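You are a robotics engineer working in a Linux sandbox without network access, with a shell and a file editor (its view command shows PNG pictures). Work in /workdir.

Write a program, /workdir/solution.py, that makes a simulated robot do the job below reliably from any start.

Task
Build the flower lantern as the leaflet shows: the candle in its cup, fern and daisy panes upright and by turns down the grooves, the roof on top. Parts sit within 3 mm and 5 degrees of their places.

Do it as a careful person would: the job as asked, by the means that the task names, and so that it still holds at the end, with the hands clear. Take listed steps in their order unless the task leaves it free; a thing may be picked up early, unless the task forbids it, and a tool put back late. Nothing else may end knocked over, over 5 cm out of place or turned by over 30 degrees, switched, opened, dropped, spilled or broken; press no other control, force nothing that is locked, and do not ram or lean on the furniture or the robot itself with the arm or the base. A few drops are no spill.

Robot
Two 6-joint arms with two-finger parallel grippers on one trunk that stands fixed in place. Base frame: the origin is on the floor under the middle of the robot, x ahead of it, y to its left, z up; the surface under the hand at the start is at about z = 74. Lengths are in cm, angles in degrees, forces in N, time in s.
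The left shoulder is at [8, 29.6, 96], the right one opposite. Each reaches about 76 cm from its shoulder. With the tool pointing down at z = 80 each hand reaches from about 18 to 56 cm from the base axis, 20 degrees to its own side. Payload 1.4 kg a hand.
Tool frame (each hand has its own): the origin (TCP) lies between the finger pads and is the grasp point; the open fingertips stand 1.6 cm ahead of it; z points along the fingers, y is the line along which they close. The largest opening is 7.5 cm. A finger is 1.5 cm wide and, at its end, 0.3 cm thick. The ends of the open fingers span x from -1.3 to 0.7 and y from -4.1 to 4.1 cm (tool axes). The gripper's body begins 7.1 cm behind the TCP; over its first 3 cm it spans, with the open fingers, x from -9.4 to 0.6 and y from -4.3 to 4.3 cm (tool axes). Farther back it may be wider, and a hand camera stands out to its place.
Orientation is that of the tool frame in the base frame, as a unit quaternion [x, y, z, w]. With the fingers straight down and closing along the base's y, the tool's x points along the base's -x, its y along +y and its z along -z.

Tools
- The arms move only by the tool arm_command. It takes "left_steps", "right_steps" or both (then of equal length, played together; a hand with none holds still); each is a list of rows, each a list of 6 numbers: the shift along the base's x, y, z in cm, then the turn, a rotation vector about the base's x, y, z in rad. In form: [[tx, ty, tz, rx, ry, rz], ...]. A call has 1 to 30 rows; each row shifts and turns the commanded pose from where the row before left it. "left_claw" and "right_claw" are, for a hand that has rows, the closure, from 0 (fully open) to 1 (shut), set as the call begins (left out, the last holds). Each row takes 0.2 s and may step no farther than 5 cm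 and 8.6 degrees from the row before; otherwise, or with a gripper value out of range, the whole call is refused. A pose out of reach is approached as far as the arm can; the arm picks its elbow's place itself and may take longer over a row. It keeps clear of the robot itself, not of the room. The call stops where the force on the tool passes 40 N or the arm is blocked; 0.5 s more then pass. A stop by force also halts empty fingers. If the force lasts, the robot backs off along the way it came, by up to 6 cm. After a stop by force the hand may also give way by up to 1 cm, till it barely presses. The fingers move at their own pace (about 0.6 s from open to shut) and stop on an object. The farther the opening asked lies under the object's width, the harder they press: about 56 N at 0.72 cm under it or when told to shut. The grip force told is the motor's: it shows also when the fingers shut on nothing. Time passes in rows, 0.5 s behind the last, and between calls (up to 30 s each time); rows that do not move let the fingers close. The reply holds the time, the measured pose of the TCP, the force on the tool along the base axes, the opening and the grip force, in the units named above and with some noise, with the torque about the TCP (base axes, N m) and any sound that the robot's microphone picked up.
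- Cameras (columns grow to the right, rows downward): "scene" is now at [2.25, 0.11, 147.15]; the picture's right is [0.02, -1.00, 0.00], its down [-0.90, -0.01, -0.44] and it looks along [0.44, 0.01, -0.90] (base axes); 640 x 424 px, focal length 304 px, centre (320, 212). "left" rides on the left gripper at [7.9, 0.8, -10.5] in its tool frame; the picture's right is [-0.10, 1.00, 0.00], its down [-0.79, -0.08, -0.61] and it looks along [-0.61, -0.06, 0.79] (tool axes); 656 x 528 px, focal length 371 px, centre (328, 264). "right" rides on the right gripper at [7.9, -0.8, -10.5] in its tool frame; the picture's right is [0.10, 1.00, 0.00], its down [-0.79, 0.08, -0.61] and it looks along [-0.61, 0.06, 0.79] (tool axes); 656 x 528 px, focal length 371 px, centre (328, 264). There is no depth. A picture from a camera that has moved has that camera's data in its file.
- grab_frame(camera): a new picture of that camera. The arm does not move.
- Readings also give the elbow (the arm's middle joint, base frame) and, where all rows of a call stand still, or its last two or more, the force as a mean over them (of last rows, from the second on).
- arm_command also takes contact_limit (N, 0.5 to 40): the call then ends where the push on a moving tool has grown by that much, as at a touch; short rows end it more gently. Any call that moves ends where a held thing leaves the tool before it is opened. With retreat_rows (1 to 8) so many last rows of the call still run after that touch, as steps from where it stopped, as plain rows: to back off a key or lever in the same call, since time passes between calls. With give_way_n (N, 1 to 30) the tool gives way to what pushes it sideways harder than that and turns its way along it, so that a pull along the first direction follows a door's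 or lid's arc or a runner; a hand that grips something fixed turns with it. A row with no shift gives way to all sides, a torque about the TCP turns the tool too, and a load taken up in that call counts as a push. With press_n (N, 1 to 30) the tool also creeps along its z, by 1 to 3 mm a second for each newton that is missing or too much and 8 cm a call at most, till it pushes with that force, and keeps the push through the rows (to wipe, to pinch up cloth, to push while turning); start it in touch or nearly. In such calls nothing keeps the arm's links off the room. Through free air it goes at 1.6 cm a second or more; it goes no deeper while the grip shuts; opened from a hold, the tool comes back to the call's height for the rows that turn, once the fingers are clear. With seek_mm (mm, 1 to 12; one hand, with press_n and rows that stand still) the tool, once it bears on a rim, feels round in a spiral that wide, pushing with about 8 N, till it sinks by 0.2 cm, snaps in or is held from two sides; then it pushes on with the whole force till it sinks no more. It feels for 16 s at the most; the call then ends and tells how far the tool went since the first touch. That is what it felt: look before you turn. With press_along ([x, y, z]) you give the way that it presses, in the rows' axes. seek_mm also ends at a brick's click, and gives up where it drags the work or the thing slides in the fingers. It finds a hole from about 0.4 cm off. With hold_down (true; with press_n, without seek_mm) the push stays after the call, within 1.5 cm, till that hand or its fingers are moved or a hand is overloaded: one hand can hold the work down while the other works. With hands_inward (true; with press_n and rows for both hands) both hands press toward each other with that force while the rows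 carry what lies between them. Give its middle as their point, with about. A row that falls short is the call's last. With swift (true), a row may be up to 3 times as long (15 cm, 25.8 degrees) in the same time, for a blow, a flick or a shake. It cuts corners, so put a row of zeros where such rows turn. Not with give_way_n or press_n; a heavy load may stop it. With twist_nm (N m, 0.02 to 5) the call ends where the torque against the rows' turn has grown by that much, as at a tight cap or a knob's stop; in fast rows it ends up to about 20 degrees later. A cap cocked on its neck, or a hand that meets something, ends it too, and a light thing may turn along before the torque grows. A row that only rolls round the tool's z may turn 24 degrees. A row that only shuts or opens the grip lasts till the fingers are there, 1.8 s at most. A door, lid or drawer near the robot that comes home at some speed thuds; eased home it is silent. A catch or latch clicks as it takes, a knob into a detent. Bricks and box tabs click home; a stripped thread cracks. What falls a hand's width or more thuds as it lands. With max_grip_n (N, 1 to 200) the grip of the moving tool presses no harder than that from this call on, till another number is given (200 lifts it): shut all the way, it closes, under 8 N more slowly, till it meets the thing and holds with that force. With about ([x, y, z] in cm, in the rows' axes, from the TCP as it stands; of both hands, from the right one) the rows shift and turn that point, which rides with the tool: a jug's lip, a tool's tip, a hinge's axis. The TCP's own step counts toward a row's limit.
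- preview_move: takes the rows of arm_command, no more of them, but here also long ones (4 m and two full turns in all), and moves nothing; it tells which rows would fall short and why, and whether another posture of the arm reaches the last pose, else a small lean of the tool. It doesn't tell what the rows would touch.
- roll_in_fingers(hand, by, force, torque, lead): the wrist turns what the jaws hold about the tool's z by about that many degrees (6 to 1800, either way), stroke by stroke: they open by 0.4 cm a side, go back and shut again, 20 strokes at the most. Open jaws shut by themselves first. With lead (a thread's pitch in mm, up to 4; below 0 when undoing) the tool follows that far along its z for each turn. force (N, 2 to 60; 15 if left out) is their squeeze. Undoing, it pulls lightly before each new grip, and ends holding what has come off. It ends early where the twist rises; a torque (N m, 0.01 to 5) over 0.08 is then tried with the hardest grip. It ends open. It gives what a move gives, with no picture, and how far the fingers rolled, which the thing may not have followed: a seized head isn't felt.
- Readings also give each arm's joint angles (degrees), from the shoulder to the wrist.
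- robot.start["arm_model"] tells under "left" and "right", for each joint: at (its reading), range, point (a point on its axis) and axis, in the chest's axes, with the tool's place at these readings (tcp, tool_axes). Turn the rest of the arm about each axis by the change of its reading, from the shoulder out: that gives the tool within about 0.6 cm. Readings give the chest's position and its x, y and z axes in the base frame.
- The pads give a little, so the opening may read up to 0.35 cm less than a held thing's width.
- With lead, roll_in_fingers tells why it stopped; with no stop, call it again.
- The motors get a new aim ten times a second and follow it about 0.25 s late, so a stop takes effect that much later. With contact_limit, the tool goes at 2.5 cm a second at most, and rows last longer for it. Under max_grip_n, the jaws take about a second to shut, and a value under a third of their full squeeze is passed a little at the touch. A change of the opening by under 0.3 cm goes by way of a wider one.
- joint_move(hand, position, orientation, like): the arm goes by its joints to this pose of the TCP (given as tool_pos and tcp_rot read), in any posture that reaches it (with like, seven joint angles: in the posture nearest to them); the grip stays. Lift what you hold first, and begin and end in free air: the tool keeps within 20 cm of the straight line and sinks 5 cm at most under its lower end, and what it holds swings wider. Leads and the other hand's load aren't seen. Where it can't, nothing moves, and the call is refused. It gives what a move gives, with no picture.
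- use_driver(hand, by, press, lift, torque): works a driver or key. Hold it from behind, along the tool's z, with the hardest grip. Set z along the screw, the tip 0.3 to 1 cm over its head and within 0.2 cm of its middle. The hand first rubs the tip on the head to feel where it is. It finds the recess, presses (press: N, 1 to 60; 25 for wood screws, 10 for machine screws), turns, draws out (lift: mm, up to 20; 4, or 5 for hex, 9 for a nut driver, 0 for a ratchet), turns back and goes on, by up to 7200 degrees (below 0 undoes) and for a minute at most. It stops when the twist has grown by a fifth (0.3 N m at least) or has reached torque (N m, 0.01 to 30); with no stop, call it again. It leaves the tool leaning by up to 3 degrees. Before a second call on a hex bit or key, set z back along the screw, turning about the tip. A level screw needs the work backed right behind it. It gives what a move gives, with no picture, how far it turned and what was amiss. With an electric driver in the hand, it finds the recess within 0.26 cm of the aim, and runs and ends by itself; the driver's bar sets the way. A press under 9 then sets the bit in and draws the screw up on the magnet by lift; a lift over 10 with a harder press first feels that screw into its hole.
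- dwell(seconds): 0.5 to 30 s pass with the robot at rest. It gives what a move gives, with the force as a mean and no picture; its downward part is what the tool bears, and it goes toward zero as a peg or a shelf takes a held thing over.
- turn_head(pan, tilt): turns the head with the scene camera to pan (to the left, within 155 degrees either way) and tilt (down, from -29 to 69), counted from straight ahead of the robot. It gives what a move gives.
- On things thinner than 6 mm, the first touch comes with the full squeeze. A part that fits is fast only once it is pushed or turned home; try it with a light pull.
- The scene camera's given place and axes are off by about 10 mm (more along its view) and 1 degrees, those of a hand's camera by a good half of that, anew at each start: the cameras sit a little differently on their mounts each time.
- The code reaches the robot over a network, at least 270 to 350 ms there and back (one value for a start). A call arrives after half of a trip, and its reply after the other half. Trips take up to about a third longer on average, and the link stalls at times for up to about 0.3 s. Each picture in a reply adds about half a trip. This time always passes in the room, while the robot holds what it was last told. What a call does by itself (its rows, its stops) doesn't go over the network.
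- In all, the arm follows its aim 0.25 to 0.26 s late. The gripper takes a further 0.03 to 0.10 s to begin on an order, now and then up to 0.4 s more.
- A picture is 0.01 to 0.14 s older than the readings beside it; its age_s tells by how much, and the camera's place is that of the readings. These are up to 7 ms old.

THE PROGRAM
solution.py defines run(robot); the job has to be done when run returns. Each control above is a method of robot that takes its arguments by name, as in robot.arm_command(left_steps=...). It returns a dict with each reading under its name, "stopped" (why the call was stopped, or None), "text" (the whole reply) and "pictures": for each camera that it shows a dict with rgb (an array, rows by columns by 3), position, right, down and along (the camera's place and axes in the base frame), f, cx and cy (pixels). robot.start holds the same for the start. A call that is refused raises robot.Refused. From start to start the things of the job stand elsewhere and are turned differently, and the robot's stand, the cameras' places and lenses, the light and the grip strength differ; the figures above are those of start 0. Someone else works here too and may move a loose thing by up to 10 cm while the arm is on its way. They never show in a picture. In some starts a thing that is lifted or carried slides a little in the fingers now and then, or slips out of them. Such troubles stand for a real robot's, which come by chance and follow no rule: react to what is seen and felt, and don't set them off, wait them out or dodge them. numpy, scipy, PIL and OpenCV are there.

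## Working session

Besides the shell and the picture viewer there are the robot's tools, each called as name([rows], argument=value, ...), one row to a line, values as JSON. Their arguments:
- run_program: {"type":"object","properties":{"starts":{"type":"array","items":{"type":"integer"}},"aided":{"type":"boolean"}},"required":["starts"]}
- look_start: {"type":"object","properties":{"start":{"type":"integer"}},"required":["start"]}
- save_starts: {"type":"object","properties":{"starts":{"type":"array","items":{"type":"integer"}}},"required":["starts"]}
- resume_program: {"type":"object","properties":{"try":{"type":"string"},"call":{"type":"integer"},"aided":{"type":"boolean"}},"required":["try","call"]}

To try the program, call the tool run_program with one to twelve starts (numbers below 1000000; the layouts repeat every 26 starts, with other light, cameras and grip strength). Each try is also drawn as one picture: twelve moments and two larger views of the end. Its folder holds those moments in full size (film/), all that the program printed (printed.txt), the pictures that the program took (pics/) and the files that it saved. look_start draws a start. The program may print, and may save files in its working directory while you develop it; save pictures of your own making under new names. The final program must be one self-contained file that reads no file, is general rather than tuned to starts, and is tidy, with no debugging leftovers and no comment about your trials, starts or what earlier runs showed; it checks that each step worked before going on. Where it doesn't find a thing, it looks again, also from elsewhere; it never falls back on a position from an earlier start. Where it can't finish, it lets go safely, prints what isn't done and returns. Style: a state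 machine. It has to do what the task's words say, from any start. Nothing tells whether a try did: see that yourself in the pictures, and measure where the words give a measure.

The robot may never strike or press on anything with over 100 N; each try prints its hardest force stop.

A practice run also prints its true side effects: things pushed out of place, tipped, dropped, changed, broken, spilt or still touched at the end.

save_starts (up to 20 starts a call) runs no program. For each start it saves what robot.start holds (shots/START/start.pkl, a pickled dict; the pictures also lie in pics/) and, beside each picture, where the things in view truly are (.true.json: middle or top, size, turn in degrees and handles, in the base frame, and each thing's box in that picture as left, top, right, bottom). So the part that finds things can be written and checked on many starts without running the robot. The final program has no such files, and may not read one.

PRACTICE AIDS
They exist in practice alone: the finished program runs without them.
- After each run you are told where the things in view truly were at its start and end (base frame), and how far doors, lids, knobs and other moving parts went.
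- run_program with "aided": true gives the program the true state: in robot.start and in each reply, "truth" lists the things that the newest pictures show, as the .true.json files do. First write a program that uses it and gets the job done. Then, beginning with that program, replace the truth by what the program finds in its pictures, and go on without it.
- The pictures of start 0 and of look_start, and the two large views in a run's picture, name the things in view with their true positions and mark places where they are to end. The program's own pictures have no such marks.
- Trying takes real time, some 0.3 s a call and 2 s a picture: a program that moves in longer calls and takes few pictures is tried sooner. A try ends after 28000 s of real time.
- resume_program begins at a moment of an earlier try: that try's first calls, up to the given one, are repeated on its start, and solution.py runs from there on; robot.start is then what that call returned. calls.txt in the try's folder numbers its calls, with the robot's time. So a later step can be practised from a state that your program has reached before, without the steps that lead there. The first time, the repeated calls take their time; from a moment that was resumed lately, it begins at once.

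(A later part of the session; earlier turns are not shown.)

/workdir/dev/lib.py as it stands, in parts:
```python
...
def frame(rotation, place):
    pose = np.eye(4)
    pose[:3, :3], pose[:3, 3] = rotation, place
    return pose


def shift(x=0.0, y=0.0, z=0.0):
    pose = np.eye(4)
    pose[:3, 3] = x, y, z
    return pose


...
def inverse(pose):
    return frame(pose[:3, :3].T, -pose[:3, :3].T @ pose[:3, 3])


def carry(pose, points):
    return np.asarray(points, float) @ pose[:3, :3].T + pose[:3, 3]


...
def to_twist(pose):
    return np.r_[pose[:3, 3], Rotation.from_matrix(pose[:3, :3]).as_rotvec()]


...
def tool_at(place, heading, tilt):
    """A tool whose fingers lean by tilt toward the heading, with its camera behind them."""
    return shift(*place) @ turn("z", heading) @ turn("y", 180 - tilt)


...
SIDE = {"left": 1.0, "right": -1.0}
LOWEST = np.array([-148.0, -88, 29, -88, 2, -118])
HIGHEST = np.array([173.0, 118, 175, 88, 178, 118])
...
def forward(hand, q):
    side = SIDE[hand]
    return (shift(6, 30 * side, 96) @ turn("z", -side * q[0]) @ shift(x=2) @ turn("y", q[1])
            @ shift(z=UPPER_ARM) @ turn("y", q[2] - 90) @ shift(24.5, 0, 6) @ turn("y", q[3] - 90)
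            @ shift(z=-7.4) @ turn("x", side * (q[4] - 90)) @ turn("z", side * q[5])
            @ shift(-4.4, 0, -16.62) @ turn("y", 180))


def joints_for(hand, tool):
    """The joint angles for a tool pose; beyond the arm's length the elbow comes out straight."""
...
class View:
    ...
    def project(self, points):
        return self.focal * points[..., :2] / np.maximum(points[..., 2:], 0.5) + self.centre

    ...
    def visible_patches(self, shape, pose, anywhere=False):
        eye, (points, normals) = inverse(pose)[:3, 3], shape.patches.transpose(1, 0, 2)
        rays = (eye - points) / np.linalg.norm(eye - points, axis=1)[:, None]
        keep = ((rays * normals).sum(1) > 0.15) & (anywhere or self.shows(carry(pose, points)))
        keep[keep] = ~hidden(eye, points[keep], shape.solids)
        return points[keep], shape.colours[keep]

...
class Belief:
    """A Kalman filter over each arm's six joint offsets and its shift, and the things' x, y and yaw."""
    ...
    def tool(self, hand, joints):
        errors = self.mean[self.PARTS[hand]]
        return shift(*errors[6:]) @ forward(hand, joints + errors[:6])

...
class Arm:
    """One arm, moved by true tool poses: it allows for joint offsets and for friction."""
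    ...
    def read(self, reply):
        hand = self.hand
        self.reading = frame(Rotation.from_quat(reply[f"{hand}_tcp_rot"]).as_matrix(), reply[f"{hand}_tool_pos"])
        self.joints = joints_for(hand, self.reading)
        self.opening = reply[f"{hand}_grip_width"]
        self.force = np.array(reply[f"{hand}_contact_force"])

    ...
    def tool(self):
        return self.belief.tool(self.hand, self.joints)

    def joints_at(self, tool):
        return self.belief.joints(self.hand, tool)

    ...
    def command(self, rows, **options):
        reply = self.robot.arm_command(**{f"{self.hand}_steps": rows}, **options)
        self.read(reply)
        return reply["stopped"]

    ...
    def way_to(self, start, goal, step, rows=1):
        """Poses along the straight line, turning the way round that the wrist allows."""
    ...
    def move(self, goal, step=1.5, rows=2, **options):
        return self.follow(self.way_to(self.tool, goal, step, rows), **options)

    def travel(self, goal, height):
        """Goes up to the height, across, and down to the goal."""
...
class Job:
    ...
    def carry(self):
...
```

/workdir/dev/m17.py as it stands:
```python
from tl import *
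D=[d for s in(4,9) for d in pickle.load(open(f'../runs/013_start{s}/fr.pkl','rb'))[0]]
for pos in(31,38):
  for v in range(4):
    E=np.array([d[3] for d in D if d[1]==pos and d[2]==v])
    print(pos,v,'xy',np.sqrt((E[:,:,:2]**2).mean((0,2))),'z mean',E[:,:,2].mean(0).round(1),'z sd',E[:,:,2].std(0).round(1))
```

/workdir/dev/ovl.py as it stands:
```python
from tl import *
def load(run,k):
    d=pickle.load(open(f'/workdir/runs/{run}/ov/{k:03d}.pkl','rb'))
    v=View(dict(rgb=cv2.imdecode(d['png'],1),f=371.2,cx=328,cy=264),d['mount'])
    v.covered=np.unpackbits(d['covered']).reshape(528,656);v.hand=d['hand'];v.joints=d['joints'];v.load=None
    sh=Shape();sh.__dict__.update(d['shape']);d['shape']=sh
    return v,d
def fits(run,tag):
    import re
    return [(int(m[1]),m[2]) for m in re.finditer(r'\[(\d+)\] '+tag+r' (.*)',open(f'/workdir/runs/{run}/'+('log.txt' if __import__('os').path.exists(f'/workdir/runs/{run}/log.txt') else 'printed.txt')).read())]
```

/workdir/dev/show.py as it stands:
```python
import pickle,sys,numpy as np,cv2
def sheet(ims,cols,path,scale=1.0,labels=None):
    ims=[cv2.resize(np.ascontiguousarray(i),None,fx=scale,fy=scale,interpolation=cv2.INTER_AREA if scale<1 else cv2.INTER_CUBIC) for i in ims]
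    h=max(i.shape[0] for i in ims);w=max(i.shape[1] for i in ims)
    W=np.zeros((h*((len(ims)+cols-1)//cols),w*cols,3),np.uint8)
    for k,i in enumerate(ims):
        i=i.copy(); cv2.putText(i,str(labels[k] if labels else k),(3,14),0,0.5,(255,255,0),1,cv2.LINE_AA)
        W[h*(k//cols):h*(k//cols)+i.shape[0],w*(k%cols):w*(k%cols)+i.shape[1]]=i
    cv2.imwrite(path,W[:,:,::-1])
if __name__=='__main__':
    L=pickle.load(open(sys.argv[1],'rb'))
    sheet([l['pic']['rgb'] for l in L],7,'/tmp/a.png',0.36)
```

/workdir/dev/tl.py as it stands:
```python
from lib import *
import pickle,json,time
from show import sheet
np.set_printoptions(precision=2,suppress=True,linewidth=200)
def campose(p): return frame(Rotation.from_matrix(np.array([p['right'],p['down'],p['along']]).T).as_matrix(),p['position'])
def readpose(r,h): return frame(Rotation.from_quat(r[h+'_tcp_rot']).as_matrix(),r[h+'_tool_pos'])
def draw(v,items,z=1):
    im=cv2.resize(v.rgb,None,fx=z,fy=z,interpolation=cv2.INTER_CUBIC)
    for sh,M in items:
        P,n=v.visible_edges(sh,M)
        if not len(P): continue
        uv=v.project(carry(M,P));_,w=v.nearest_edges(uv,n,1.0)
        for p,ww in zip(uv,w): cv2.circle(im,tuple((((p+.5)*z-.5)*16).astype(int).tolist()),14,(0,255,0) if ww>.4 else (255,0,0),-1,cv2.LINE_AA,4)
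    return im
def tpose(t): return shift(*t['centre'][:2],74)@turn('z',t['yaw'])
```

```bash
cd /workdir/dev; export OMP_NUM_THREADS=1 OPENBLAS_NUM_THREADS=1; cat > m19.py <<'E'
from tl import *
for run in('011_start9','011_start10'):
    T=pickle.load(open(f'../runs/{run}/trace.pkl','rb'))
    for a,b in zip(T,T[1:]):
        if a[2]==b[2] and abs(a[5]-b[5])>.5 and min(a[5],b[5])>2:
            A,B=(frame(Rotation.from_quat(x[4]).as_matrix(),x[3]) for x in(a,b))
            print(b[0],a[5],b[5],(B-A)[:3,3]*10,joints_for(a[2],B)-joints_for(a[2],A))
E
python3 m19.py
```

```text
21 7.5 6.22 [ 0.4 -0.5 -0.3] [ 0.05  0.32 -0.44  0.29  0.23  0.37]
29 6.22 3.61 [ 0.2  0.5 -1.4] [-0.04  0.03  0.29 -0.3   0.01  0.11]
46 3.61 4.82 [ 0.2 -0.1 -0.1] [ 0.04 -0.02  0.07 -0.14  0.15  0.02]
49 4.82 4.02 [ 0.7 -0.9  3.7] [ 0.04 -0.15 -0.53  0.35  0.07 -0.11]
67 3.66 2.97 [ 0.9  1.9 -0.8] [-0.16 -0.06  0.23 -0.03  0.3   0.05]
96 2.18 3.01 [ 0.8 -0.5  2.2] [-0.06  0.03 -0.55  0.42 -0.07 -0.06]
121 2.21 2.99 [ 0.2 -0.2  0.5] [-0.    0.07 -0.22  0.14 -0.    0.08]
248 2.2 3.0 [1.1 0.  1.1] [-0.12  0.   -0.26  0.16  0.01 -0.11]
296 5.52 2.48 [ 0.4  0.1 -0.3] [ 0.04  0.02  0.06 -0.22  0.11  0.15]
307 2.48 4.29 [0.1 0.  0.1] [-0.01  0.01 -0.04  0.03 -0.   -0.01]
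15 7.47 6.23 [ 0.8 -0.6 -0.3] [ 0.    0.25 -0.31  0.06  0.    0.  ]
23 6.23 3.63 [ 0.4 -0.2 -0.1] [-0.01  0.01  0.04 -0.17  0.05  0.09]
38 3.62 4.83 [ 0.  -0.1 -1. ] [-0.03 -0.07  0.43 -0.58 -0.15 -0.14]
41 4.83 4.0 [ 0.8 -1.3  4.9] [ 0.05 -0.54 -0.1  -0.07 -0.1   0.08]
59 3.68 2.98 [-0.7  2.1 -0.1] [-0.24 -0.3   0.39  0.01 -0.07 -0.01]
89 2.23 3.01 [ 0.4 -0.3  1.6] [-0.    0.   -0.36  0.24 -0.03  0.02]
118 2.2 2.97 [-0.1 -0.3  1. ] [ 0.08 -0.11 -0.08  0.11  0.08  0.08]
145 2.18 2.99 [ 0.5 -0.2  1.4] [-0.08 -0.12 -0.13  0.04 -0.16 -0.07]
174 2.21 3.0 [ 1.2 -0.1  2. ] [-0.1  -0.05 -0.35  0.17 -0.02  0.23]
209 2.22 2.99 [ 1.  -0.3  1.4] [-0.   -0.13 -0.13 -0.07  0.08  0.1 ]
243 5.51 2.48 [-0.5 -0.2 -0.9] [-0.05 -0.08  0.42 -0.46 -0.1   0.09]
254 2.48 4.27 [0.1 0.  0. ] [-0.06  0.08 -0.15  0.11 -0.19 -0.14]
```

```bash
cd /workdir; cat > solution.py <<'E'
import sys; sys.path.append('/workdir/dev')
from tl import *
def run(robot):
    B=Belief();arms={h:Arm(robot,h,B) for h in SIDE}
    for h in sorted(SIDE,key=lambda h:SIDE[h]*arms[h].tool[1,3]): arms[h].travel(tool_at([30,40*SIDE[h],103],20*SIDE[h],15),100)
    a=arms['left'];Z=[0.]*6
    def seq(tag,f,n):
        P=[a.reading[:3,3]]
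        for i in range(n): a.read(f());P.append(a.reading[:3,3])
        print(tag,' '.join('(%.1f %.1f %.1f)'%tuple(d) for d in np.diff(P,axis=0)*10))
    for pos in([33,8,94],[36,0,94]):
        a.travel(tool_at(pos,-20,10),94)
        seq('dwell',lambda:robot.dwell(seconds=.5),6)
        seq('zero1',lambda:robot.arm_command(left_steps=[Z]),8)
        seq('dwell',lambda:robot.dwell(seconds=1),3)
        seq('zero8',lambda:robot.arm_command(left_steps=[Z]*8),6)
        seq('x.5mm',lambda:robot.arm_command(left_steps=[[.05,0,0,0,0,0]]),12)
        seq('y.5mm',lambda:robot.arm_command(left_steps=[[0,.05,0,0,0,0]]),12)
        seq('z-2mm',lambda:robot.arm_command(left_steps=[[0,0,-.2,0,0,0]]),12)
        seq('z+10slow',lambda:robot.arm_command(left_steps=[[0,0,.1,0,0,0]]*10),5)
        seq('z-10fast',lambda:robot.arm_command(left_steps=[[0,0,-.5,0,0,0]]*2),5)
E
```

```text
(no output)
```

run_program(starts=[4])

```text
start 4: the program ran to its end; ended at 201 s after 142 calls; force stops 0; side effects: none; picture: runs/014_start4/film.png
truly, at the start (base frame, cm): lantern base middle [36.2, 7.7, 79.6], turned -90.0 degrees; battery candle middle [24.1, -4.3, 77.2], turned 134.0 degrees; fern pane middle [28.4, 35.3, 79.6], turned -123.0 degrees; daisy pane middle [24.2, 28.5, 79.6], turned -123.0 degrees; fern pane middle [29.4, 25.1, 79.6], turned -123.0 degrees; daisy pane middle [33.8, 31.7, 79.6], turned -123.0 degrees; fern pane middle [38.7, 28.5, 79.6], turned -123.0 degrees; daisy pane middle [34.3, 21.8, 79.6], turned -123.0 degrees; lantern roof middle [33.8, -17.7, 76.7], turned -90.0 degrees; pane stand middle [31.5, 28.5, 75.2], turned -123.0 degrees; letter k block middle [26.0, 51.0, 75.2], turned -85.0 degrees; letter a block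 middle [33.0, 51.0, 75.2], turned -87.0 degrees; leaflet middle [54.7, 8.0, 87.3], turned -90.0 degrees; locking wedge middle [26.0, 57.5, 75.0], turned -90.0 degrees; letter s block middle [33.5, 57.5, 75.2], turned -95.0 degrees; daisy block middle [40.6, 55.5, 75.2], turned -88.0 degrees
truly, at the end (base frame, cm): lantern base middle [36.2, 7.7, 79.6], turned -90.0 degrees; battery candle middle [24.1, -4.3, 77.2], turned 134.0 degrees; fern pane middle [28.4, 35.3, 79.6], turned -123.0 degrees; daisy pane middle [24.2, 28.5, 79.6], turned -123.0 degrees; fern pane middle [29.4, 25.1, 79.6], turned -123.0 degrees; daisy pane middle [33.8, 31.7, 79.6], turned -123.0 degrees; fern pane middle [38.7, 28.5, 79.6], turned -123.0 degrees; daisy pane middle [34.3, 21.8, 79.6], turned -123.0 degrees; lantern roof middle [33.8, -17.7, 76.7], turned -90.0 degrees; leaflet middle [54.7, 8.0, 87.3], turned -90.0 degrees; pane stand middle [31.5, 28.5, 75.2], turned -123.0 degrees; felt pad middle [30.8, -67.5, 75.4], turned -90.0 degrees; white blotter middle [22.6, -67.5, 75.3], turned -90.0 degrees; top board middle [39.0, -67.5, 75.8], turned -90.0 degrees; corrugated card middle [14.4, -67.5, 75.4], turned -90.0 degrees
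dwell (0.0 -0.2 0.1) (0.0 -0.1 0.0) (0.1 -0.1 0.1) (0.1 -0.1 0.0) (-0.2 0.1 -0.1) (0.1 -0.1 0.1)
zero1 (0.0 -0.1 0.0) (0.0 -0.1 0.0) (0.1 0.0 0.1) (0.0 -0.1 0.0) (0.0 -0.1 0.0) (0.1 0.0 0.1) (0.0 -0.2 -0.1) (0.1 0.0 0.0)
dwell (0.0 -0.2 0.1) (0.1 -0.1 0.0) (0.0 0.0 0.0)
zero8 (0.1 -0.2 0.1) (0.1 0.0 0.1) (0.0 -0.1 0.0) (0.1 -0.1 0.1) (0.0 -0.1 0.0) (0.1 -0.1 0.0)
x.5mm (0.3 0.3 -0.4) (0.0 -0.3 -0.2) (1.5 -0.8 0.6) (0.1 0.0 0.0) (1.0 0.2 0.0) (0.2 0.2 -0.1) (0.0 -0.2 0.1) (1.2 -1.1 0.3) (0.3 0.0 -0.7) (1.4 -1.1 0.4) (0.1 0.1 0.0) (0.4 -0.4 -0.5)
y.5mm (0.7 0.8 -0.3) (0.2 0.1 0.2) (0.0 0.0 -0.1) (0.0 0.0 0.0) (0.9 1.2 0.0) (0.2 0.3 0.1) (0.2 0.5 0.4) (0.0 0.0 0.0) (0.0 0.1 -0.1) (0.4 0.5 -0.3) (0.6 0.7 0.1) (0.0 0.0 0.0)
z-2mm (-0.1 0.2 -1.0) (-1.0 0.3 -2.2) (-0.7 0.7 -3.0) (0.4 0.3 -1.4) (0.0 -0.1 -1.7) (0.1 0.1 -1.6) (0.3 -0.3 -1.2) (0.1 -0.1 -1.4) (0.0 0.2 -1.3) (-0.1 0.0 -2.2) (0.7 -0.4 -0.9) (0.5 -0.4 -0.6)
z+10slow (-1.5 1.1 1.6) (-0.7 0.4 8.8) (0.8 0.0 8.8) (-0.3 0.2 8.6) (0.0 0.1 8.8)
z-10fast (0.9 -1.0 -3.2) (-0.3 0.2 -10.0) (-0.4 -0.5 -9.1) (1.2 -0.6 -6.4) (-0.2 0.9 -9.1)
dwell (-0.2 -0.4 0.1) (0.0 -0.1 0.0) (0.0 -0.1 0.2) (0.0 -0.1 0.0) (0.1 -0.1 0.1) (0.0 -0.1 0.0)
zero1 (0.0 -0.1 0.0) (0.0 0.0 0.0) (0.0 -0.1 0.1) (0.0 0.0 0.0) (0.3 0.0 0.0) (0.0 -0.1 0.0) (0.0 0.0 0.0) (0.0 -0.1 0.1)
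dwell (0.0 0.0 0.0) (0.0 -0.1 0.0) (0.1 -0.1 0.0)
zero8 (0.0 -0.1 -0.1) (0.0 -0.1 0.0) (0.0 0.0 0.0) (0.1 -0.1 0.0) (0.0 -0.1 0.0) (0.0 0.0 0.0)
x.5mm (-0.1 0.5 0.0) (0.1 0.0 0.0) (0.4 -0.2 -0.1) (0.3 -0.1 0.3) (0.0 0.0 0.1) (0.0 0.0 0.0) (1.1 0.2 1.0) (0.1 -0.1 -1.3) (-0.1 -0.1 0.1) (0.6 -0.3 0.1) (0.0 0.0 0.0) (0.7 -0.4 0.1)
y.5mm (0.1 0.0 0.0) (0.4 0.3 0.1) (-0.1 0.0 -0.1) (0.6 0.4 -0.1) (0.0 0.0 0.0) (0.0 0.1 0.1) (0.7 0.9 -0.2) (0.0 0.0 0.0) (0.0 0.1 -0.1) (-0.5 0.5 -0.6) (0.1 0.1 0.1) (-0.3 1.8 -1.4)
z-2mm (-0.6 0.6 -0.9) (-0.7 0.8 -2.7) (0.4 -0.6 -1.7) (0.2 -0.3 -1.0) (0.5 -0.1 -2.1) (0.1 -0.3 -1.4) (-0.5 0.5 -1.9) (0.7 -0.4 -1.4) (-0.6 0.4 -2.7) (0.4 -0.4 -0.6) (-0.3 0.3 -1.6) (-0.3 0.3 -1.8)
z+10slow (-1.5 1.9 1.8) (0.9 -0.8 9.2) (-0.2 0.7 8.6) (0.9 -0.6 11.4) (-0.6 0.8 8.7)
z-10fast (0.3 -0.5 -6.3) (0.3 -0.5 -8.0) (0.5 -0.2 -7.8) (0.0 -0.2 -9.5) (0.1 -0.7 -8.0)
```

```bash
cd /workdir; cat > solution.py <<'E'
import sys; sys.path.append('/workdir/dev')
from tl import *
def run(robot):
    B=Belief();arms={h:Arm(robot,h,B) for h in SIDE}
    for h in sorted(SIDE,key=lambda h:SIDE[h]*arms[h].tool[1,3]): arms[h].travel(tool_at([30,40*SIDE[h],103],20*SIDE[h],15),100)
    a=arms['left'];Z=[0.]*6
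    def seq(tag,steps,n,j):
        P=[a.joints]
        for i in range(n):
            rows=[]
            for s in steps:
                p0=forward('left',a.aim);a.aim=a.aim+s;p1=forward('left',a.aim);rows.append(np.r_[p1[:3,3]-p0[:3,3],to_twist(p1@inverse(p0))[3:]].tolist())
            a.command(rows);P.append(a.joints)
        print(tag,' '.join('%.0f'%(100*d[j]) for d in np.diff(P,axis=0)))
    I=np.eye(6)
    a.travel(tool_at([33,8,94],-20,10),94)
    for j,d in((0,.06),(2,.1)):
        seq('pre',[I[j]*1.5],2,j)
        seq(f'J{j+1} plain',[I[j]*d],16,j)
        for r in(.4,.8,1.6):
            seq(f'J{j+1} roll {r}',[I[j]*d+I[5]*r,-I[5]*r],16,j)
    seq('pre',[I[5]*1.5],2,5)
    seq('J6 plain',[I[5]*.1],20,5)
    seq('J6 .3',[I[5]*.3],12,5)
    seq('pre',[I[4]*1.5],2,4)
    seq('J5 plain',[I[4]*.1],16,4)
E
```

```text
(no output)
```

run_program(starts=[4])

```text
start 4: the program ran to its end; ended at 223 s after 187 calls; force stops 0; side effects: none; picture: runs/015_start4/film.png
truly, at the start (base frame, cm): lantern base middle [36.2, 7.7, 79.6], turned -90.0 degrees; battery candle middle [24.1, -4.3, 77.2], turned 134.0 degrees; fern pane middle [28.4, 35.3, 79.6], turned -123.0 degrees; daisy pane middle [24.2, 28.5, 79.6], turned -123.0 degrees; fern pane middle [29.4, 25.1, 79.6], turned -123.0 degrees; daisy pane middle [33.8, 31.7, 79.6], turned -123.0 degrees; fern pane middle [38.7, 28.5, 79.6], turned -123.0 degrees; daisy pane middle [34.3, 21.8, 79.6], turned -123.0 degrees; lantern roof middle [33.8, -17.7, 76.7], turned -90.0 degrees; pane stand middle [31.5, 28.5, 75.2], turned -123.0 degrees; letter k block middle [26.0, 51.0, 75.2], turned -85.0 degrees; letter a block middle [33.0, 51.0, 75.2], turned -87.0 degrees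; leaflet middle [54.7, 8.0, 87.3], turned -90.0 degrees; locking wedge middle [26.0, 57.5, 75.0], turned -90.0 degrees; letter s block middle [33.5, 57.5, 75.2], turned -95.0 degrees; daisy block middle [40.6, 55.5, 75.2], turned -88.0 degrees
truly, at the end (base frame, cm): lantern base middle [36.2, 7.7, 79.6], turned -90.0 degrees; battery candle middle [24.1, -4.3, 77.2], turned 134.0 degrees; fern pane middle [28.4, 35.3, 79.6], turned -123.0 degrees; daisy pane middle [24.2, 28.5, 79.6], turned -123.0 degrees; fern pane middle [29.4, 25.1, 79.6], turned -123.0 degrees; daisy pane middle [33.8, 31.7, 79.6], turned -123.0 degrees; fern pane middle [38.7, 28.5, 79.6], turned -123.0 degrees; daisy pane middle [34.3, 21.8, 79.6], turned -123.0 degrees; lantern roof middle [33.8, -17.7, 76.7], turned -90.0 degrees; pane stand middle [31.5, 28.5, 75.2], turned -123.0 degrees; leaflet middle [54.7, 8.0, 87.3], turned -90.0 degrees; felt pad middle [30.8, -67.5, 75.4], turned -90.0 degrees; white blotter middle [22.6, -67.5, 75.3], turned -90.0 degrees; top board middle [39.0, -67.5, 75.8], turned -90.0 degrees; corrugated card middle [14.4, -67.5, 75.4], turned -90.0 degrees
pre 164 141
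J1 plain 11 0 2 0 11 16 2 6 30 -5 0 0 15 10 12 0
J1 roll 0.4 10 2 1 11 -4 11 1 20 -1 2 20 8 -0 3 -1 6
J1 roll 0.8 20 -0 7 1 2 10 1 9 7 4 1 0 1 6 0 11
J1 roll 1.6 13 6 12 5 9 5 8 -0 13 5 7 8 4 5 4 6
pre 82 205
J3 plain 50 -4 7 -2 8 -1 4 7 9 18 2 2 37 1 13 24
J3 roll 0.4 10 45 0 19 -0 2 4 2 0 31 2 8 13 15 0 2
J3 roll 0.8 2 45 9 -0 -8 3 27 10 -7 1 24 2 7 28 -5 2
J3 roll 1.6 26 -5 -1 41 -1 2 38 6 -1 6 34 -1 5 -3 23 4
pre 78 118
J6 plain 0 0 60 0 0 0 0 8 23 1 16 9 20 0 15 -6 22 -1 0 61
J6 .3 0 16 75 0 48 9 15 61 -2 61 0 63
pre 60 195
J5 plain 0 -0 0 9 -0 0 74 -7 0 0 0 -0 64 -7 0 0
```

```bash
cd /workdir; cat > solution.py <<'E'
import sys; sys.path.append('/workdir/dev')
from tl import *
def dragged(drag,travel,s):
    way=np.sign(travel);return way+(drag-way)*np.exp(-abs(travel)/s)
F0=np.array([.28,.75,.5,.38,.4,.31]);I6=np.eye(6)[5]
class A2(Arm):
    F=F0;s=.17;trust=.5;D=0*F0;tail=[]
    def follow(self,path,**o):
        goals=np.clip([self.joints_at(t) for t in path],LOWEST+.5,HIGHEST-.5)
        rows,last,aimed,drag=[],self.joints,forward(self.hand,self.aim),self.drag;aims=[]
        for joints in goals:
            drag,last=dragged(drag,joints-last,self.s),joints
            aims.append(joints+self.sag+self.F*drag)
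        self.aim=aims[-1];n=len(aims)
        if len(self.tail): aims=[a+self.D*self.tail[0]*(-1)**(n-i) for i,a in enumerate(aims)]+[self.aim+self.D*t for t in self.tail]
        for aim in aims:
            pose=forward(self.hand,aim)
            row=np.r_[pose[:3,3]-aimed[:3,3],to_twist(pose@inverse(aimed))[3:]]
            parts=max(1,math.ceil(np.linalg.norm(row[:3])/4.8),math.ceil(np.linalg.norm(row[3:])/.145))
            rows+=[(row/parts).tolist()]*parts;aimed=pose
        started=self.joints
        for first in range(0,len(rows),30): self.command(rows[first:first+30],**o)
        made=goals+np.outer(np.arange(1,len(goals)+1)/len(goals),self.joints-goals[-1])
        for travel in np.diff(np.vstack([started,made]),axis=0): self.drag=dragged(self.drag,travel,self.s)
        trust=np.clip(self.trust+np.abs(self.joints-started).max()/10,0,1)
        self.sag=np.clip(self.sag+trust*(self.aim-self.F*self.drag-self.joints-self.sag),-1.2,1.2)
        self.rec.append((np.array(aims),started,self.joints.copy()))
        return True
def run(robot):
    B=Belief();arms={h:A2(robot,h,B) for h in SIDE};D=[];rng=np.random.default_rng(1)
    for a in arms.values(): a.rec=[]
    for h in sorted(SIDE,key=lambda h:SIDE[h]*arms[h].tool[1,3]): arms[h].travel(tool_at([30,40*SIDE[h],103],20*SIDE[h],15),100)
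    S=np.array([1,1,-1,1,1,1])
    V=[(F0,I6*1.3,[1,0]),(0*F0,F0*S,[1.8,-1.5,1.3,-1.1,.9,0]),(0*F0,F0*S,[2.6,-2.3,2,-1.7,1.4,-1.1,.8,0]),(F0*.4,F0*S,[1.1,-1.1,0])]
    for h,a in arms.items():
        sd=SIDE[h]
        for pos,hd,t in(([31,8,94],-20,5),([38,-2,94],-30,20)):
          for rep in range(2):
            for v,(a.F,a.D,a.tail) in enumerate(V):
                G=tool_at(np.array(pos)*[1,sd,1]+np.r_[rng.normal(size=2),0],hd*sd+rng.normal()*10,t);E=[];tip=inverse(G)@shift(*G[:3,3]-[0,0,9])
                a.follow(a.way_to(a.tool,shift(*rng.normal(size=2)*1.5,4)@G,2.6)+[shift(z=2.3)@G]);E.append(((a.tool@tip)-shift(z=2.3)@G@tip)[:3,3]*10)
                for z,sig in((1.2,.2),(.7,.1),(.3,0),(.3,.07),(.3,0),(-.7,0)):
                    G=shift(*rng.normal(size=2)*sig,0)@G;a.move(shift(z=z)@G,.3);E.append(((a.tool@tip)-shift(z=z)@G@tip)[:3,3]*10)
                D.append((h,pos[0],v,np.array(E)))
        a.travel(tool_at([30,40*sd,103],20*sd,15),100)
    pickle.dump((D,{h:a.rec for h,a in arms.items()}),open('fr.pkl','wb'))
E
sed -i 's/013_start/{__import__("sys").argv[1]}_start/' dev/m17.py
```

```text
(no output)
```

run_program(starts=[4,9])

```text
start 4: the program ran to its end; ended at 563 s after 228 calls; force stops 0; side effects: none; picture: runs/016_start4/film.png
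truly, at the start (base frame, cm): lantern base middle [36.2, 7.7, 79.6], turned -90.0 degrees; battery candle middle [24.1, -4.3, 77.2], turned 134.0 degrees; fern pane middle [28.4, 35.3, 79.6], turned -123.0 degrees; daisy pane middle [24.2, 28.5, 79.6], turned -123.0 degrees; fern pane middle [29.4, 25.1, 79.6], turned -123.0 degrees; daisy pane middle [33.8, 31.7, 79.6], turned -123.0 degrees; fern pane middle [38.7, 28.5, 79.6], turned -123.0 degrees; daisy pane middle [34.3, 21.8, 79.6], turned -123.0 degrees; lantern roof middle [33.8, -17.7, 76.7], turned -90.0 degrees; pane stand middle [31.5, 28.5, 75.2], turned -123.0 degrees; letter k block middle [26.0, 51.0, 75.2], turned -85.0 degrees; letter a block middle [33.0, 51.0, 75.2], turned -87.0 degrees; leaflet middle [54.7, 8.0, 87.3], turned -90.0 degrees; locking wedge middle [26.0, 57.5, 75.0], turned -90.0 degrees; letter s block middle [33.5, 57.5, 75.2], turned -95.0 degrees; daisy block middle [40.6, 55.5, 75.2], turned -88.0 degrees
truly, at the end (base frame, cm): lantern base middle [36.2, 7.7, 79.6], turned -90.0 degrees; battery candle middle [24.1, -4.3, 77.2], turned 134.0 degrees; fern pane middle [28.4, 35.3, 79.6], turned -123.0 degrees; daisy pane middle [24.2, 28.5, 79.6], turned -123.0 degrees; fern pane middle [29.4, 25.1, 79.6], turned -123.0 degrees; daisy pane middle [33.8, 31.7, 79.6], turned -123.0 degrees; fern pane middle [38.7, 28.5, 79.6], turned -123.0 degrees; daisy pane middle [34.3, 21.8, 79.6], turned -123.0 degrees; lantern roof middle [33.8, -17.7, 76.7], turned -90.0 degrees; letter a block middle [33.0, 51.0, 75.2], turned -87.0 degrees; letter k block middle [26.0, 51.0, 75.2], turned -85.0 degrees; pane stand middle [31.5, 28.5, 75.2], turned -123.0 degrees; letter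 s block middle [33.5, 57.5, 75.2], turned -95.0 degrees; locking wedge middle [26.0, 57.5, 75.0], turned -90.0 degrees; daisy block middle [40.6, 55.5, 75.2], turned -88.0 degrees; felt pad middle [30.8, -67.5, 75.4], turned -90.0 degrees

start 9: the program ran to its end; ended at 561 s after 228 calls; force stops 0; side effects: none; picture: runs/016_start9/film.png
truly, at the start (base frame, cm): lantern base middle [38.9, -6.7, 79.6], turned -97.0 degrees; battery candle middle [25.5, -19.9, 77.2], turned 119.0 degrees; fern pane middle [33.3, 20.9, 79.6], turned -84.0 degrees; daisy pane middle [34.4, 13.0, 79.6], turned -84.0 degrees; fern pane middle [40.5, 13.6, 79.6], turned -84.0 degrees; daisy pane middle [39.7, 21.6, 79.6], turned -84.0 degrees; fern pane middle [45.6, 22.1, 79.6], turned -84.0 degrees; daisy pane middle [46.4, 14.2, 79.6], turned -84.0 degrees; lantern roof middle [40.5, -27.5, 76.7], turned -90.0 degrees; locking wedge middle [31.0, 42.5, 75.0], turned -90.0 degrees; letter k block middle [31.0, 36.0, 75.2], turned -85.0 degrees; letter s block middle [38.5, 42.5, 75.2], turned -95.0 degrees; letter a block middle [38.0, 36.0, 75.2], turned -87.0 degrees; type chase middle [40.0, 57.0, 74.7], turned -90.0 degrees; daisy block middle [45.6, 40.5, 75.2], turned -88.0 degrees; leaflet middle [59.7, -7.0, 87.3], turned -90.0 degrees
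truly, at the end (base frame, cm): lantern base middle [38.9, -6.7, 79.6], turned -97.0 degrees; battery candle middle [25.5, -19.9, 77.2], turned 119.0 degrees; fern pane middle [33.3, 20.9, 79.6], turned -84.0 degrees; daisy pane middle [34.4, 13.0, 79.6], turned -84.0 degrees; fern pane middle [40.5, 13.6, 79.6], turned -84.0 degrees; daisy pane middle [39.7, 21.6, 79.6], turned -84.0 degrees; fern pane middle [45.6, 22.1, 79.6], turned -84.0 degrees; daisy pane middle [46.4, 14.2, 79.6], turned -84.0 degrees; lantern roof middle [40.5, -27.5, 76.7], turned -90.0 degrees; locking wedge middle [31.0, 42.5, 75.0], turned -90.0 degrees; letter k block middle [31.0, 36.0, 75.2], turned -85.0 degrees; letter s block middle [38.5, 42.5, 75.2], turned -95.0 degrees; letter a block middle [38.0, 36.0, 75.2], turned -87.0 degrees; daisy block middle [45.6, 40.5, 75.2], turned -88.0 degrees; type chase middle [40.0, 57.0, 74.7], turned -90.0 degrees; pane stand middle [40.0, 17.6, 75.2], turned -84.0 degrees
```

```bash
cd /workdir/dev; python3 m17.py 016
```

```text
31 0 xy [1.26 1.24 1.08 0.85 0.98 0.8  1.36] z mean [ 0.9 -1.3 -0.4 -0.1 -0.4  0.5 -1. ] z sd [2.6 1.4 1.8 0.7 1.3 0.7 1.5]
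31 1 xy [0.96 0.62 0.81 0.72 0.76 0.85 0.87] z mean [ 1.1  0.4  0.7 -0.1 -0.8 -1.   1.5] z sd [0.8 0.6 0.7 0.8 0.5 0.5 0.8]
31 2 xy [0.95 1.01 0.88 0.73 0.75 0.43 0.9 ] z mean [-0.6 -0.1  0.1 -0.2 -0.5 -0.2  0.2] z sd [0.4 0.7 0.4 0.3 0.6 0.5 0.4]
31 3 xy [1.28 1.15 0.61 0.4  0.47 0.96 0.94] z mean [ 0.  -0.2 -0.4  0.1 -0.4 -0.3  0.1] z sd [0.9 0.8 0.9 0.6 0.7 0.5 1.4]
38 0 xy [1.2  1.26 0.65 1.11 1.26 1.07 0.99] z mean [ 0.9 -0.5 -0.7  0.4 -0.3  0.4  0.5] z sd [1.6 2.4 1.4 1.8 1.6 1.6 1. ]
38 1 xy [1.2  0.94 0.89 0.56 0.79 0.86 0.82] z mean [ 2.2 -0.1 -0.4 -0.  -0.3 -0.8  0.9] z sd [2.2 1.7 2.2 1.2 1.  0.7 0.8]
38 2 xy [0.75 0.87 0.93 0.67 0.84 0.55 0.76] z mean [-0.3  0.1  0.2 -0.4 -0.5 -0.3  1. ] z sd [1.5 1.5 1.  1.  0.9 0.7 0.8]
38 3 xy [1.08 0.91 0.99 0.78 1.28 0.75 0.63] z mean [-0.6  0.  -0.7 -0.2 -0.1  0.5 -0.4] z sd [1.4 1.8 2.6 1.5 1.1 1.4 1. ]
```

```bash
cd /workdir/dev; cat > m20.py <<'E'
from tl import *
for v in range(4):
  S=[];C=[]
  for s in(4,9):
    D,R=pickle.load(open(f'../runs/016_start{s}/fr.pkl','rb'))
    for h in SIDE:
        r=R[h][1:-1]
        for t in range(v,16,4):
            res=np.array([A[-1]-q1 for A,q0,q1 in r[7*t:7*t+7]]);S.append(res-res.mean(0))
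            c=np.array([np.r_[(forward(h,A[-1])-forward(h,q1))[:3,3]*10,to_twist(forward(h,A[-1])@inverse(forward(h,q1)))[3:]*57.3] for A,q0,q1 in r[7*t:7*t+7]]);C.append(c-c.mean(0))
            if v==2 and t==2 and h=='left': print(res)
  S=np.vstack(S);print(v,S.std(0),np.vstack(C).std(0));
  if v==2: print(np.corrcoef(S.T))
E
python3 m20.py
```

```text
0 [0.15 0.5  0.29 0.23 0.17 0.12] [0.89 0.98 3.64 0.4  0.39 0.14]
1 [0.08 0.19 0.23 0.16 0.08 0.12] [0.57 0.47 1.02 0.14 0.13 0.12]
[[-0.12  0.12 -0.22  0.02 -0.18 -0.17]
 [-0.16 -0.02 -0.24  0.09 -0.19 -0.03]
 [-0.1  -0.21  0.14 -0.1  -0.11 -0.18]
 [-0.13  0.06 -0.35  0.1  -0.07 -0.3 ]
 [-0.07  0.02 -0.28  0.1  -0.16 -0.12]
 [-0.22  0.01 -0.26  0.09 -0.21 -0.23]
 [-0.17 -0.01 -0.23  0.19 -0.03 -0.04]]
[[-0.02  0.06 -0.27  0.   -0.14  0.16]
 [ 0.06 -0.11  0.12  0.11 -0.11 -0.02]
 [ 0.02 -0.14  0.15 -0.01 -0.04 -0.04]
 [ 0.05  0.01 -0.28  0.1  -0.04 -0.05]
 [-0.05 -0.01 -0.43  0.34 -0.13 -0.17]
 [-0.07 -0.17 -0.12  0.11 -0.12 -0.1 ]
 [-0.03 -0.08 -0.05  0.21 -0.02 -0.14]]
2 [0.06 0.12 0.18 0.13 0.07 0.11] [0.53 0.5  0.7  0.1  0.1  0.12]
[[ 1.    0.03  0.08 -0.04  0.36  0.04]
 [ 0.03  1.   -0.65  0.29 -0.03  0.13]
 [ 0.08 -0.65  1.   -0.59  0.06 -0.03]
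 [-0.04  0.29 -0.59  1.    0.03  0.03]
 [ 0.36 -0.03  0.06  0.03  1.    0.3 ]
 [ 0.04  0.13 -0.03  0.03  0.3   1.  ]]
3 [0.1  0.3  0.26 0.18 0.1  0.14] [0.84 0.69 1.85 0.19 0.19 0.14]
```

```bash
cd /workdir/dev; cat > m21.py <<'E'
from ovl import *
ims=[];lab=[]
for run in('011_start9','011_start10','011_start6'):
    L=sorted(fits(run,'take')+fits(run,'check_load'));n=0
    for i,(k,t) in enumerate(L):
        if (k,t) in fits(run,'take') and 't0.00' in t and n<2:
            n+=1
            for k,t in L[i:i+3]:
                v,d=load(run,k);u=v.project(carry(d['pose'],[[-2.8,0,0]]))[0].round().astype(int)
                im=cv2.resize(v.rgb[u[1]-30:u[1]+30,u[0]-22:u[0]+22],None,fx=4,fy=4,interpolation=cv2.INTER_CUBIC)
                p=(v.project(carry(d['pose'],[[-2.8,0,0]]))[0]-u+[22.5,30.5])*4;cv2.line(im,(0,int(p[1])),(30,int(p[1])),(0,255,0))
                ims.append(im);lab.append(f"{k} {' '.join(t.split()[4:7])}")
sheet(ims,9,'/tmp/a.png',1,lab)
a=[cv2.imread(f'../runs/011_start9/ov/{k:03d}.jpg') for k in(47,48)];cv2.imwrite('/tmp/b.png',cv2.resize(np.hstack(a),None,fx=.6,fy=.6,interpolation=cv2.INTER_AREA))
E
python3 m21.py
```

```text
(no output)
```

View /tmp/a.png

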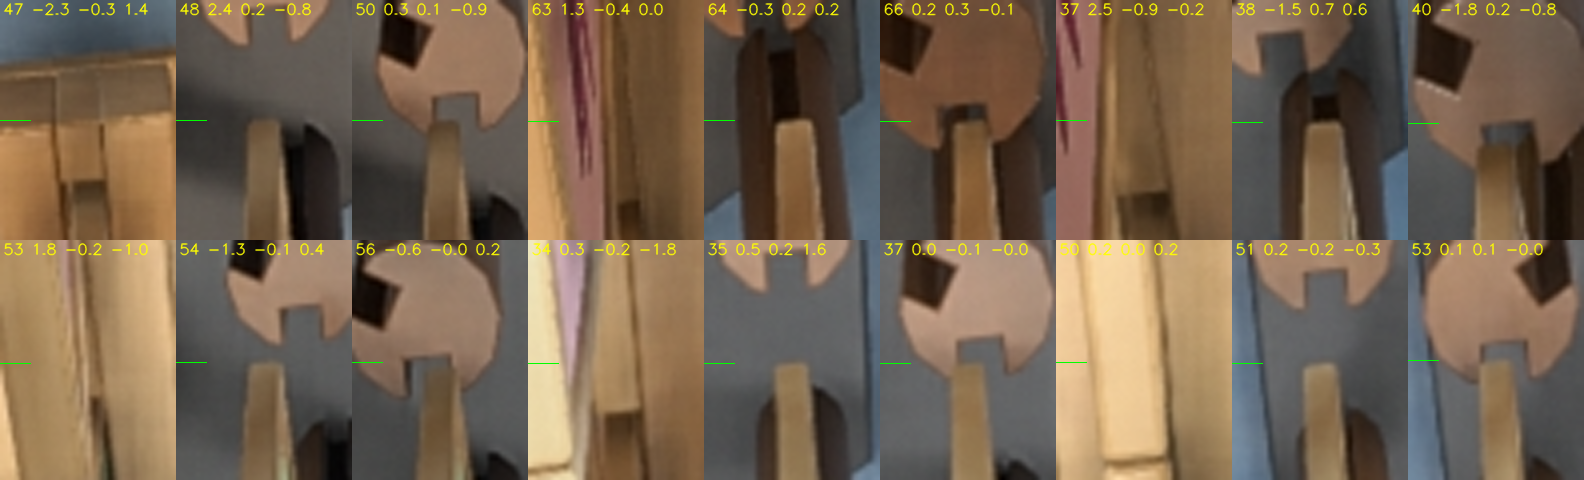

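View /tmp/b.png

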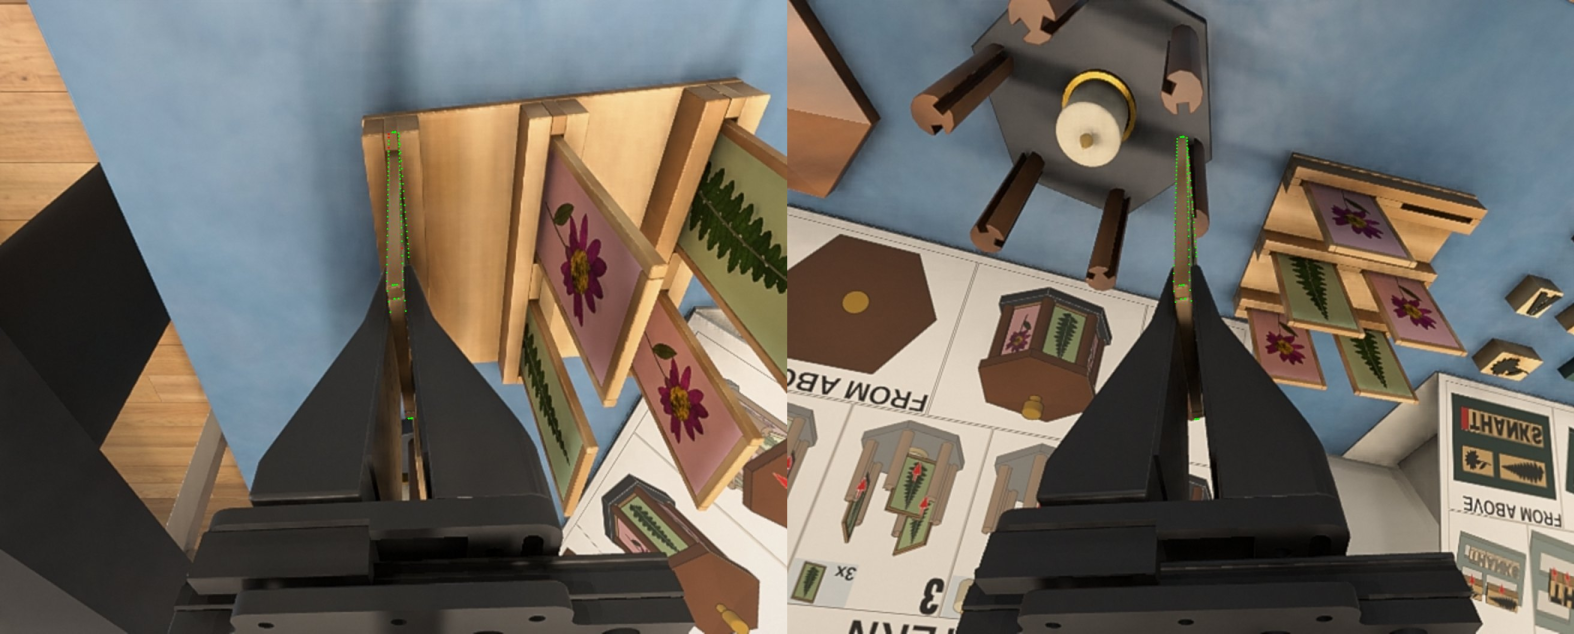

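```bash
cd /workdir/dev; export OMP_NUM_THREADS=1 OPENBLAS_NUM_THREADS=1; cat > m22.py <<'E'
from ovl import *
import glob,os
N='TABLE DARK BROWN GOLD PINE FERN DAISY COPPER WAX'.split();R={c:[] for c in range(9)}
for run in sorted(glob.glob('../runs/011_*')):
    run=os.path.basename(run)
    if not os.path.exists(f'../runs/{run}/log.txt'): continue
    L=fits(run,'track')+fits(run,'search');W=[]
    for k,t in L[:30]+L[30::5]:
        v,d=load(run,k)
        if d['support']<.7: continue
        r,g,b=np.log(cv2.GaussianBlur(v.image,(0,0),1.0)+12).transpose(2,0,1);T=np.dstack([r-b,g-(r+b)/2,(r+g+b)/3])
        tb=(b-r>.15)&(b>4.2)&(v.covered==0)
        if tb.sum()<2000: continue
        m=np.median(T[tb],0);P,C=v.visible_patches(d['shape'],d['pose']);u=v.project(carry(d['pose'],P)).round().astype(int);X=T[u[:,1],u[:,0]]-[0,0,m[2]]
        for c in set(C.tolist())-{9}:
            R[c]+=[np.r_[x,m] for x in X[C==c]]
        if WAX in C: W.append(np.r_[np.percentile(X[C==WAX],[15,85],axis=0).T.ravel(),m])
    if W: print(run,np.median(W,0))
for c in R:
    X=np.array(R[c]);line=f'{N[c]:7}{len(X):6}'
    for i in(0,1):
        mm=np.median(X[:,3+i]);line+=f' | raw {np.percentile(X[:,i],[5,50,95])} wb {np.percentile(X[:,i]-X[:,3+i]+mm,[5,50,95])}'
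    print(line,np.percentile(X[:,2],[5,50,95]))
E
python3 m22.py; python3 - <<'E'
import json
for s in(0,4,9):
  for t in json.load(open(f'/workdir/shots/{s}/pics/000_scene.true.json'))['things']:
    if t['name'] in('leaflet','lantern base'): print(t)
E
```

```text
011_start0 [ 0.09  0.24  0.06  0.07 -0.33  0.21 -0.35  0.04  4.97]
011_start1 [ 0.04  0.16  0.05  0.06 -0.15  0.45 -0.37  0.04  4.94]
011_start10 [ 0.08  0.18  0.04  0.05 -0.16  0.37 -0.36  0.03  5.08]
011_start11 [ 0.07  0.2   0.03  0.04 -0.2   0.57 -0.34  0.02  4.88]
011_start12 [ 0.05  0.22  0.03  0.05 -0.27  0.28 -0.35  0.03  4.99]
011_start2 [ 0.09  0.23  0.03  0.05 -0.22  0.24 -0.31  0.03  5.11]
011_start4 [ 0.07  0.22  0.04  0.05 -0.21  0.4  -0.37  0.02  5.  ]
011_start5 [ 0.19  0.36  0.03  0.04 -0.24  0.33 -0.2   0.02  5.06]
011_start6 [ 0.06  0.18  0.04  0.05 -0.06  0.36 -0.37  0.03  5.03]
011_start7 [ 0.09  0.17  0.04  0.07 -0.15  0.44 -0.35  0.04  5.05]
011_start8 [ 0.12  0.28  0.04  0.05 -0.3   0.32 -0.32  0.03  5.  ]
011_start9 [ 0.17  0.26  0.04  0.05 -0.15  0.4  -0.24  0.03  4.94]
TABLE    5220 | raw [-0.42 -0.33 -0.09] wb [-0.4  -0.34 -0.19] | raw [0.   0.03 0.05] wb [0.01 0.03 0.04] [-0.3  -0.05  0.09]
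DARK     5369 | raw [-0.05  0.02  0.18] wb [-0.03  0.02  0.09] | raw [-0.01  0.    0.03] wb [-0.01  0.    0.01] [-0.79 -0.47 -0.24]
BROWN   25682 | raw [0.07 0.52 0.78] wb [0.06 0.51 0.76] | raw [-0.05 -0.02  0.03] wb [-0.05 -0.02  0.02] [-1.56 -0.98 -0.37]
GOLD     4850 | raw [0.57 1.   1.56] wb [0.58 0.97 1.53] | raw [0.12 0.26 0.38] wb [0.11 0.26 0.37] [-0.96 -0.35  0.16]
PINE     2496 | raw [0.37 0.54 0.78] wb [0.39 0.53 0.72] | raw [0.03 0.06 0.1 ] wb [0.03 0.06 0.09] [-0.33  0.02  0.23]
FERN     2288 | raw [0.08 0.34 0.65] wb [0.08 0.32 0.61] | raw [0.07 0.17 0.42] wb [0.07 0.17 0.41] [-1.41 -0.52 -0.09]
DAISY    2075 | raw [0.17 0.43 0.84] wb [0.2  0.42 0.79] | raw [-0.39 -0.11  0.09] wb [-0.4  -0.11  0.09] [-1.05 -0.39 -0.03]
COPPER   3479 | raw [0.3  0.71 0.9 ] wb [0.3  0.7  0.85] | raw [-0.02  0.01  0.05] wb [-0.02  0.01  0.04] [-0.42 -0.19  0.16]
WAX      3667 | raw [0.02 0.15 0.35] wb [0.01 0.14 0.27] | raw [0.02 0.04 0.07] wb [0.02 0.04 0.06] [-0.39 -0.01  0.55]
{'name': 'lantern base', 'centre': [39.4, -1.7, 79.6], 'size': [16.6, 14.4, 11.3], 'yaw': -88.0, 'tilt': 0, 'foot_top_z': [74.0, 85.3], 'box': [298, 170, 360, 238]}
{'name': 'leaflet', 'centre': [59.0, -0.9, 87.3], 'size': [42.0, 19.3, 26.5], 'yaw': -90.0, 'tilt': 0, 'foot_top_z': [74.0, 100.5], 'box': [237, 64, 419, 182]}
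{'name': 'lantern base', 'centre': [36.2, 7.7, 79.6], 'size': [16.6, 14.4, 11.3], 'yaw': -90.0, 'tilt': 0, 'foot_top_z': [74.0, 85.3], 'box': [262, 214, 316, 291]}
{'name': 'leaflet', 'centre': [54.7, 8.0, 87.3], 'size': [42.0, 19.3, 26.5], 'yaw': -90.0, 'tilt': 0, 'foot_top_z': [74.0, 100.5], 'box': [138, 120, 317, 297]}
{'name': 'lantern base', 'centre': [38.9, -6.7, 79.6], 'size': [16.6, 14.4, 11.3], 'yaw': -97.0, 'tilt': 0, 'foot_top_z': [74.0, 85.3], 'box': [312, 173, 357, 233]}
{'name': 'leaflet', 'centre': [59.7, -7.0, 87.3], 'size': [42.0, 19.3, 26.5], 'yaw': -90.0, 'tilt': 0, 'foot_top_z': [74.0, 100.5], 'box': [225, 87, 355, 226]}
```

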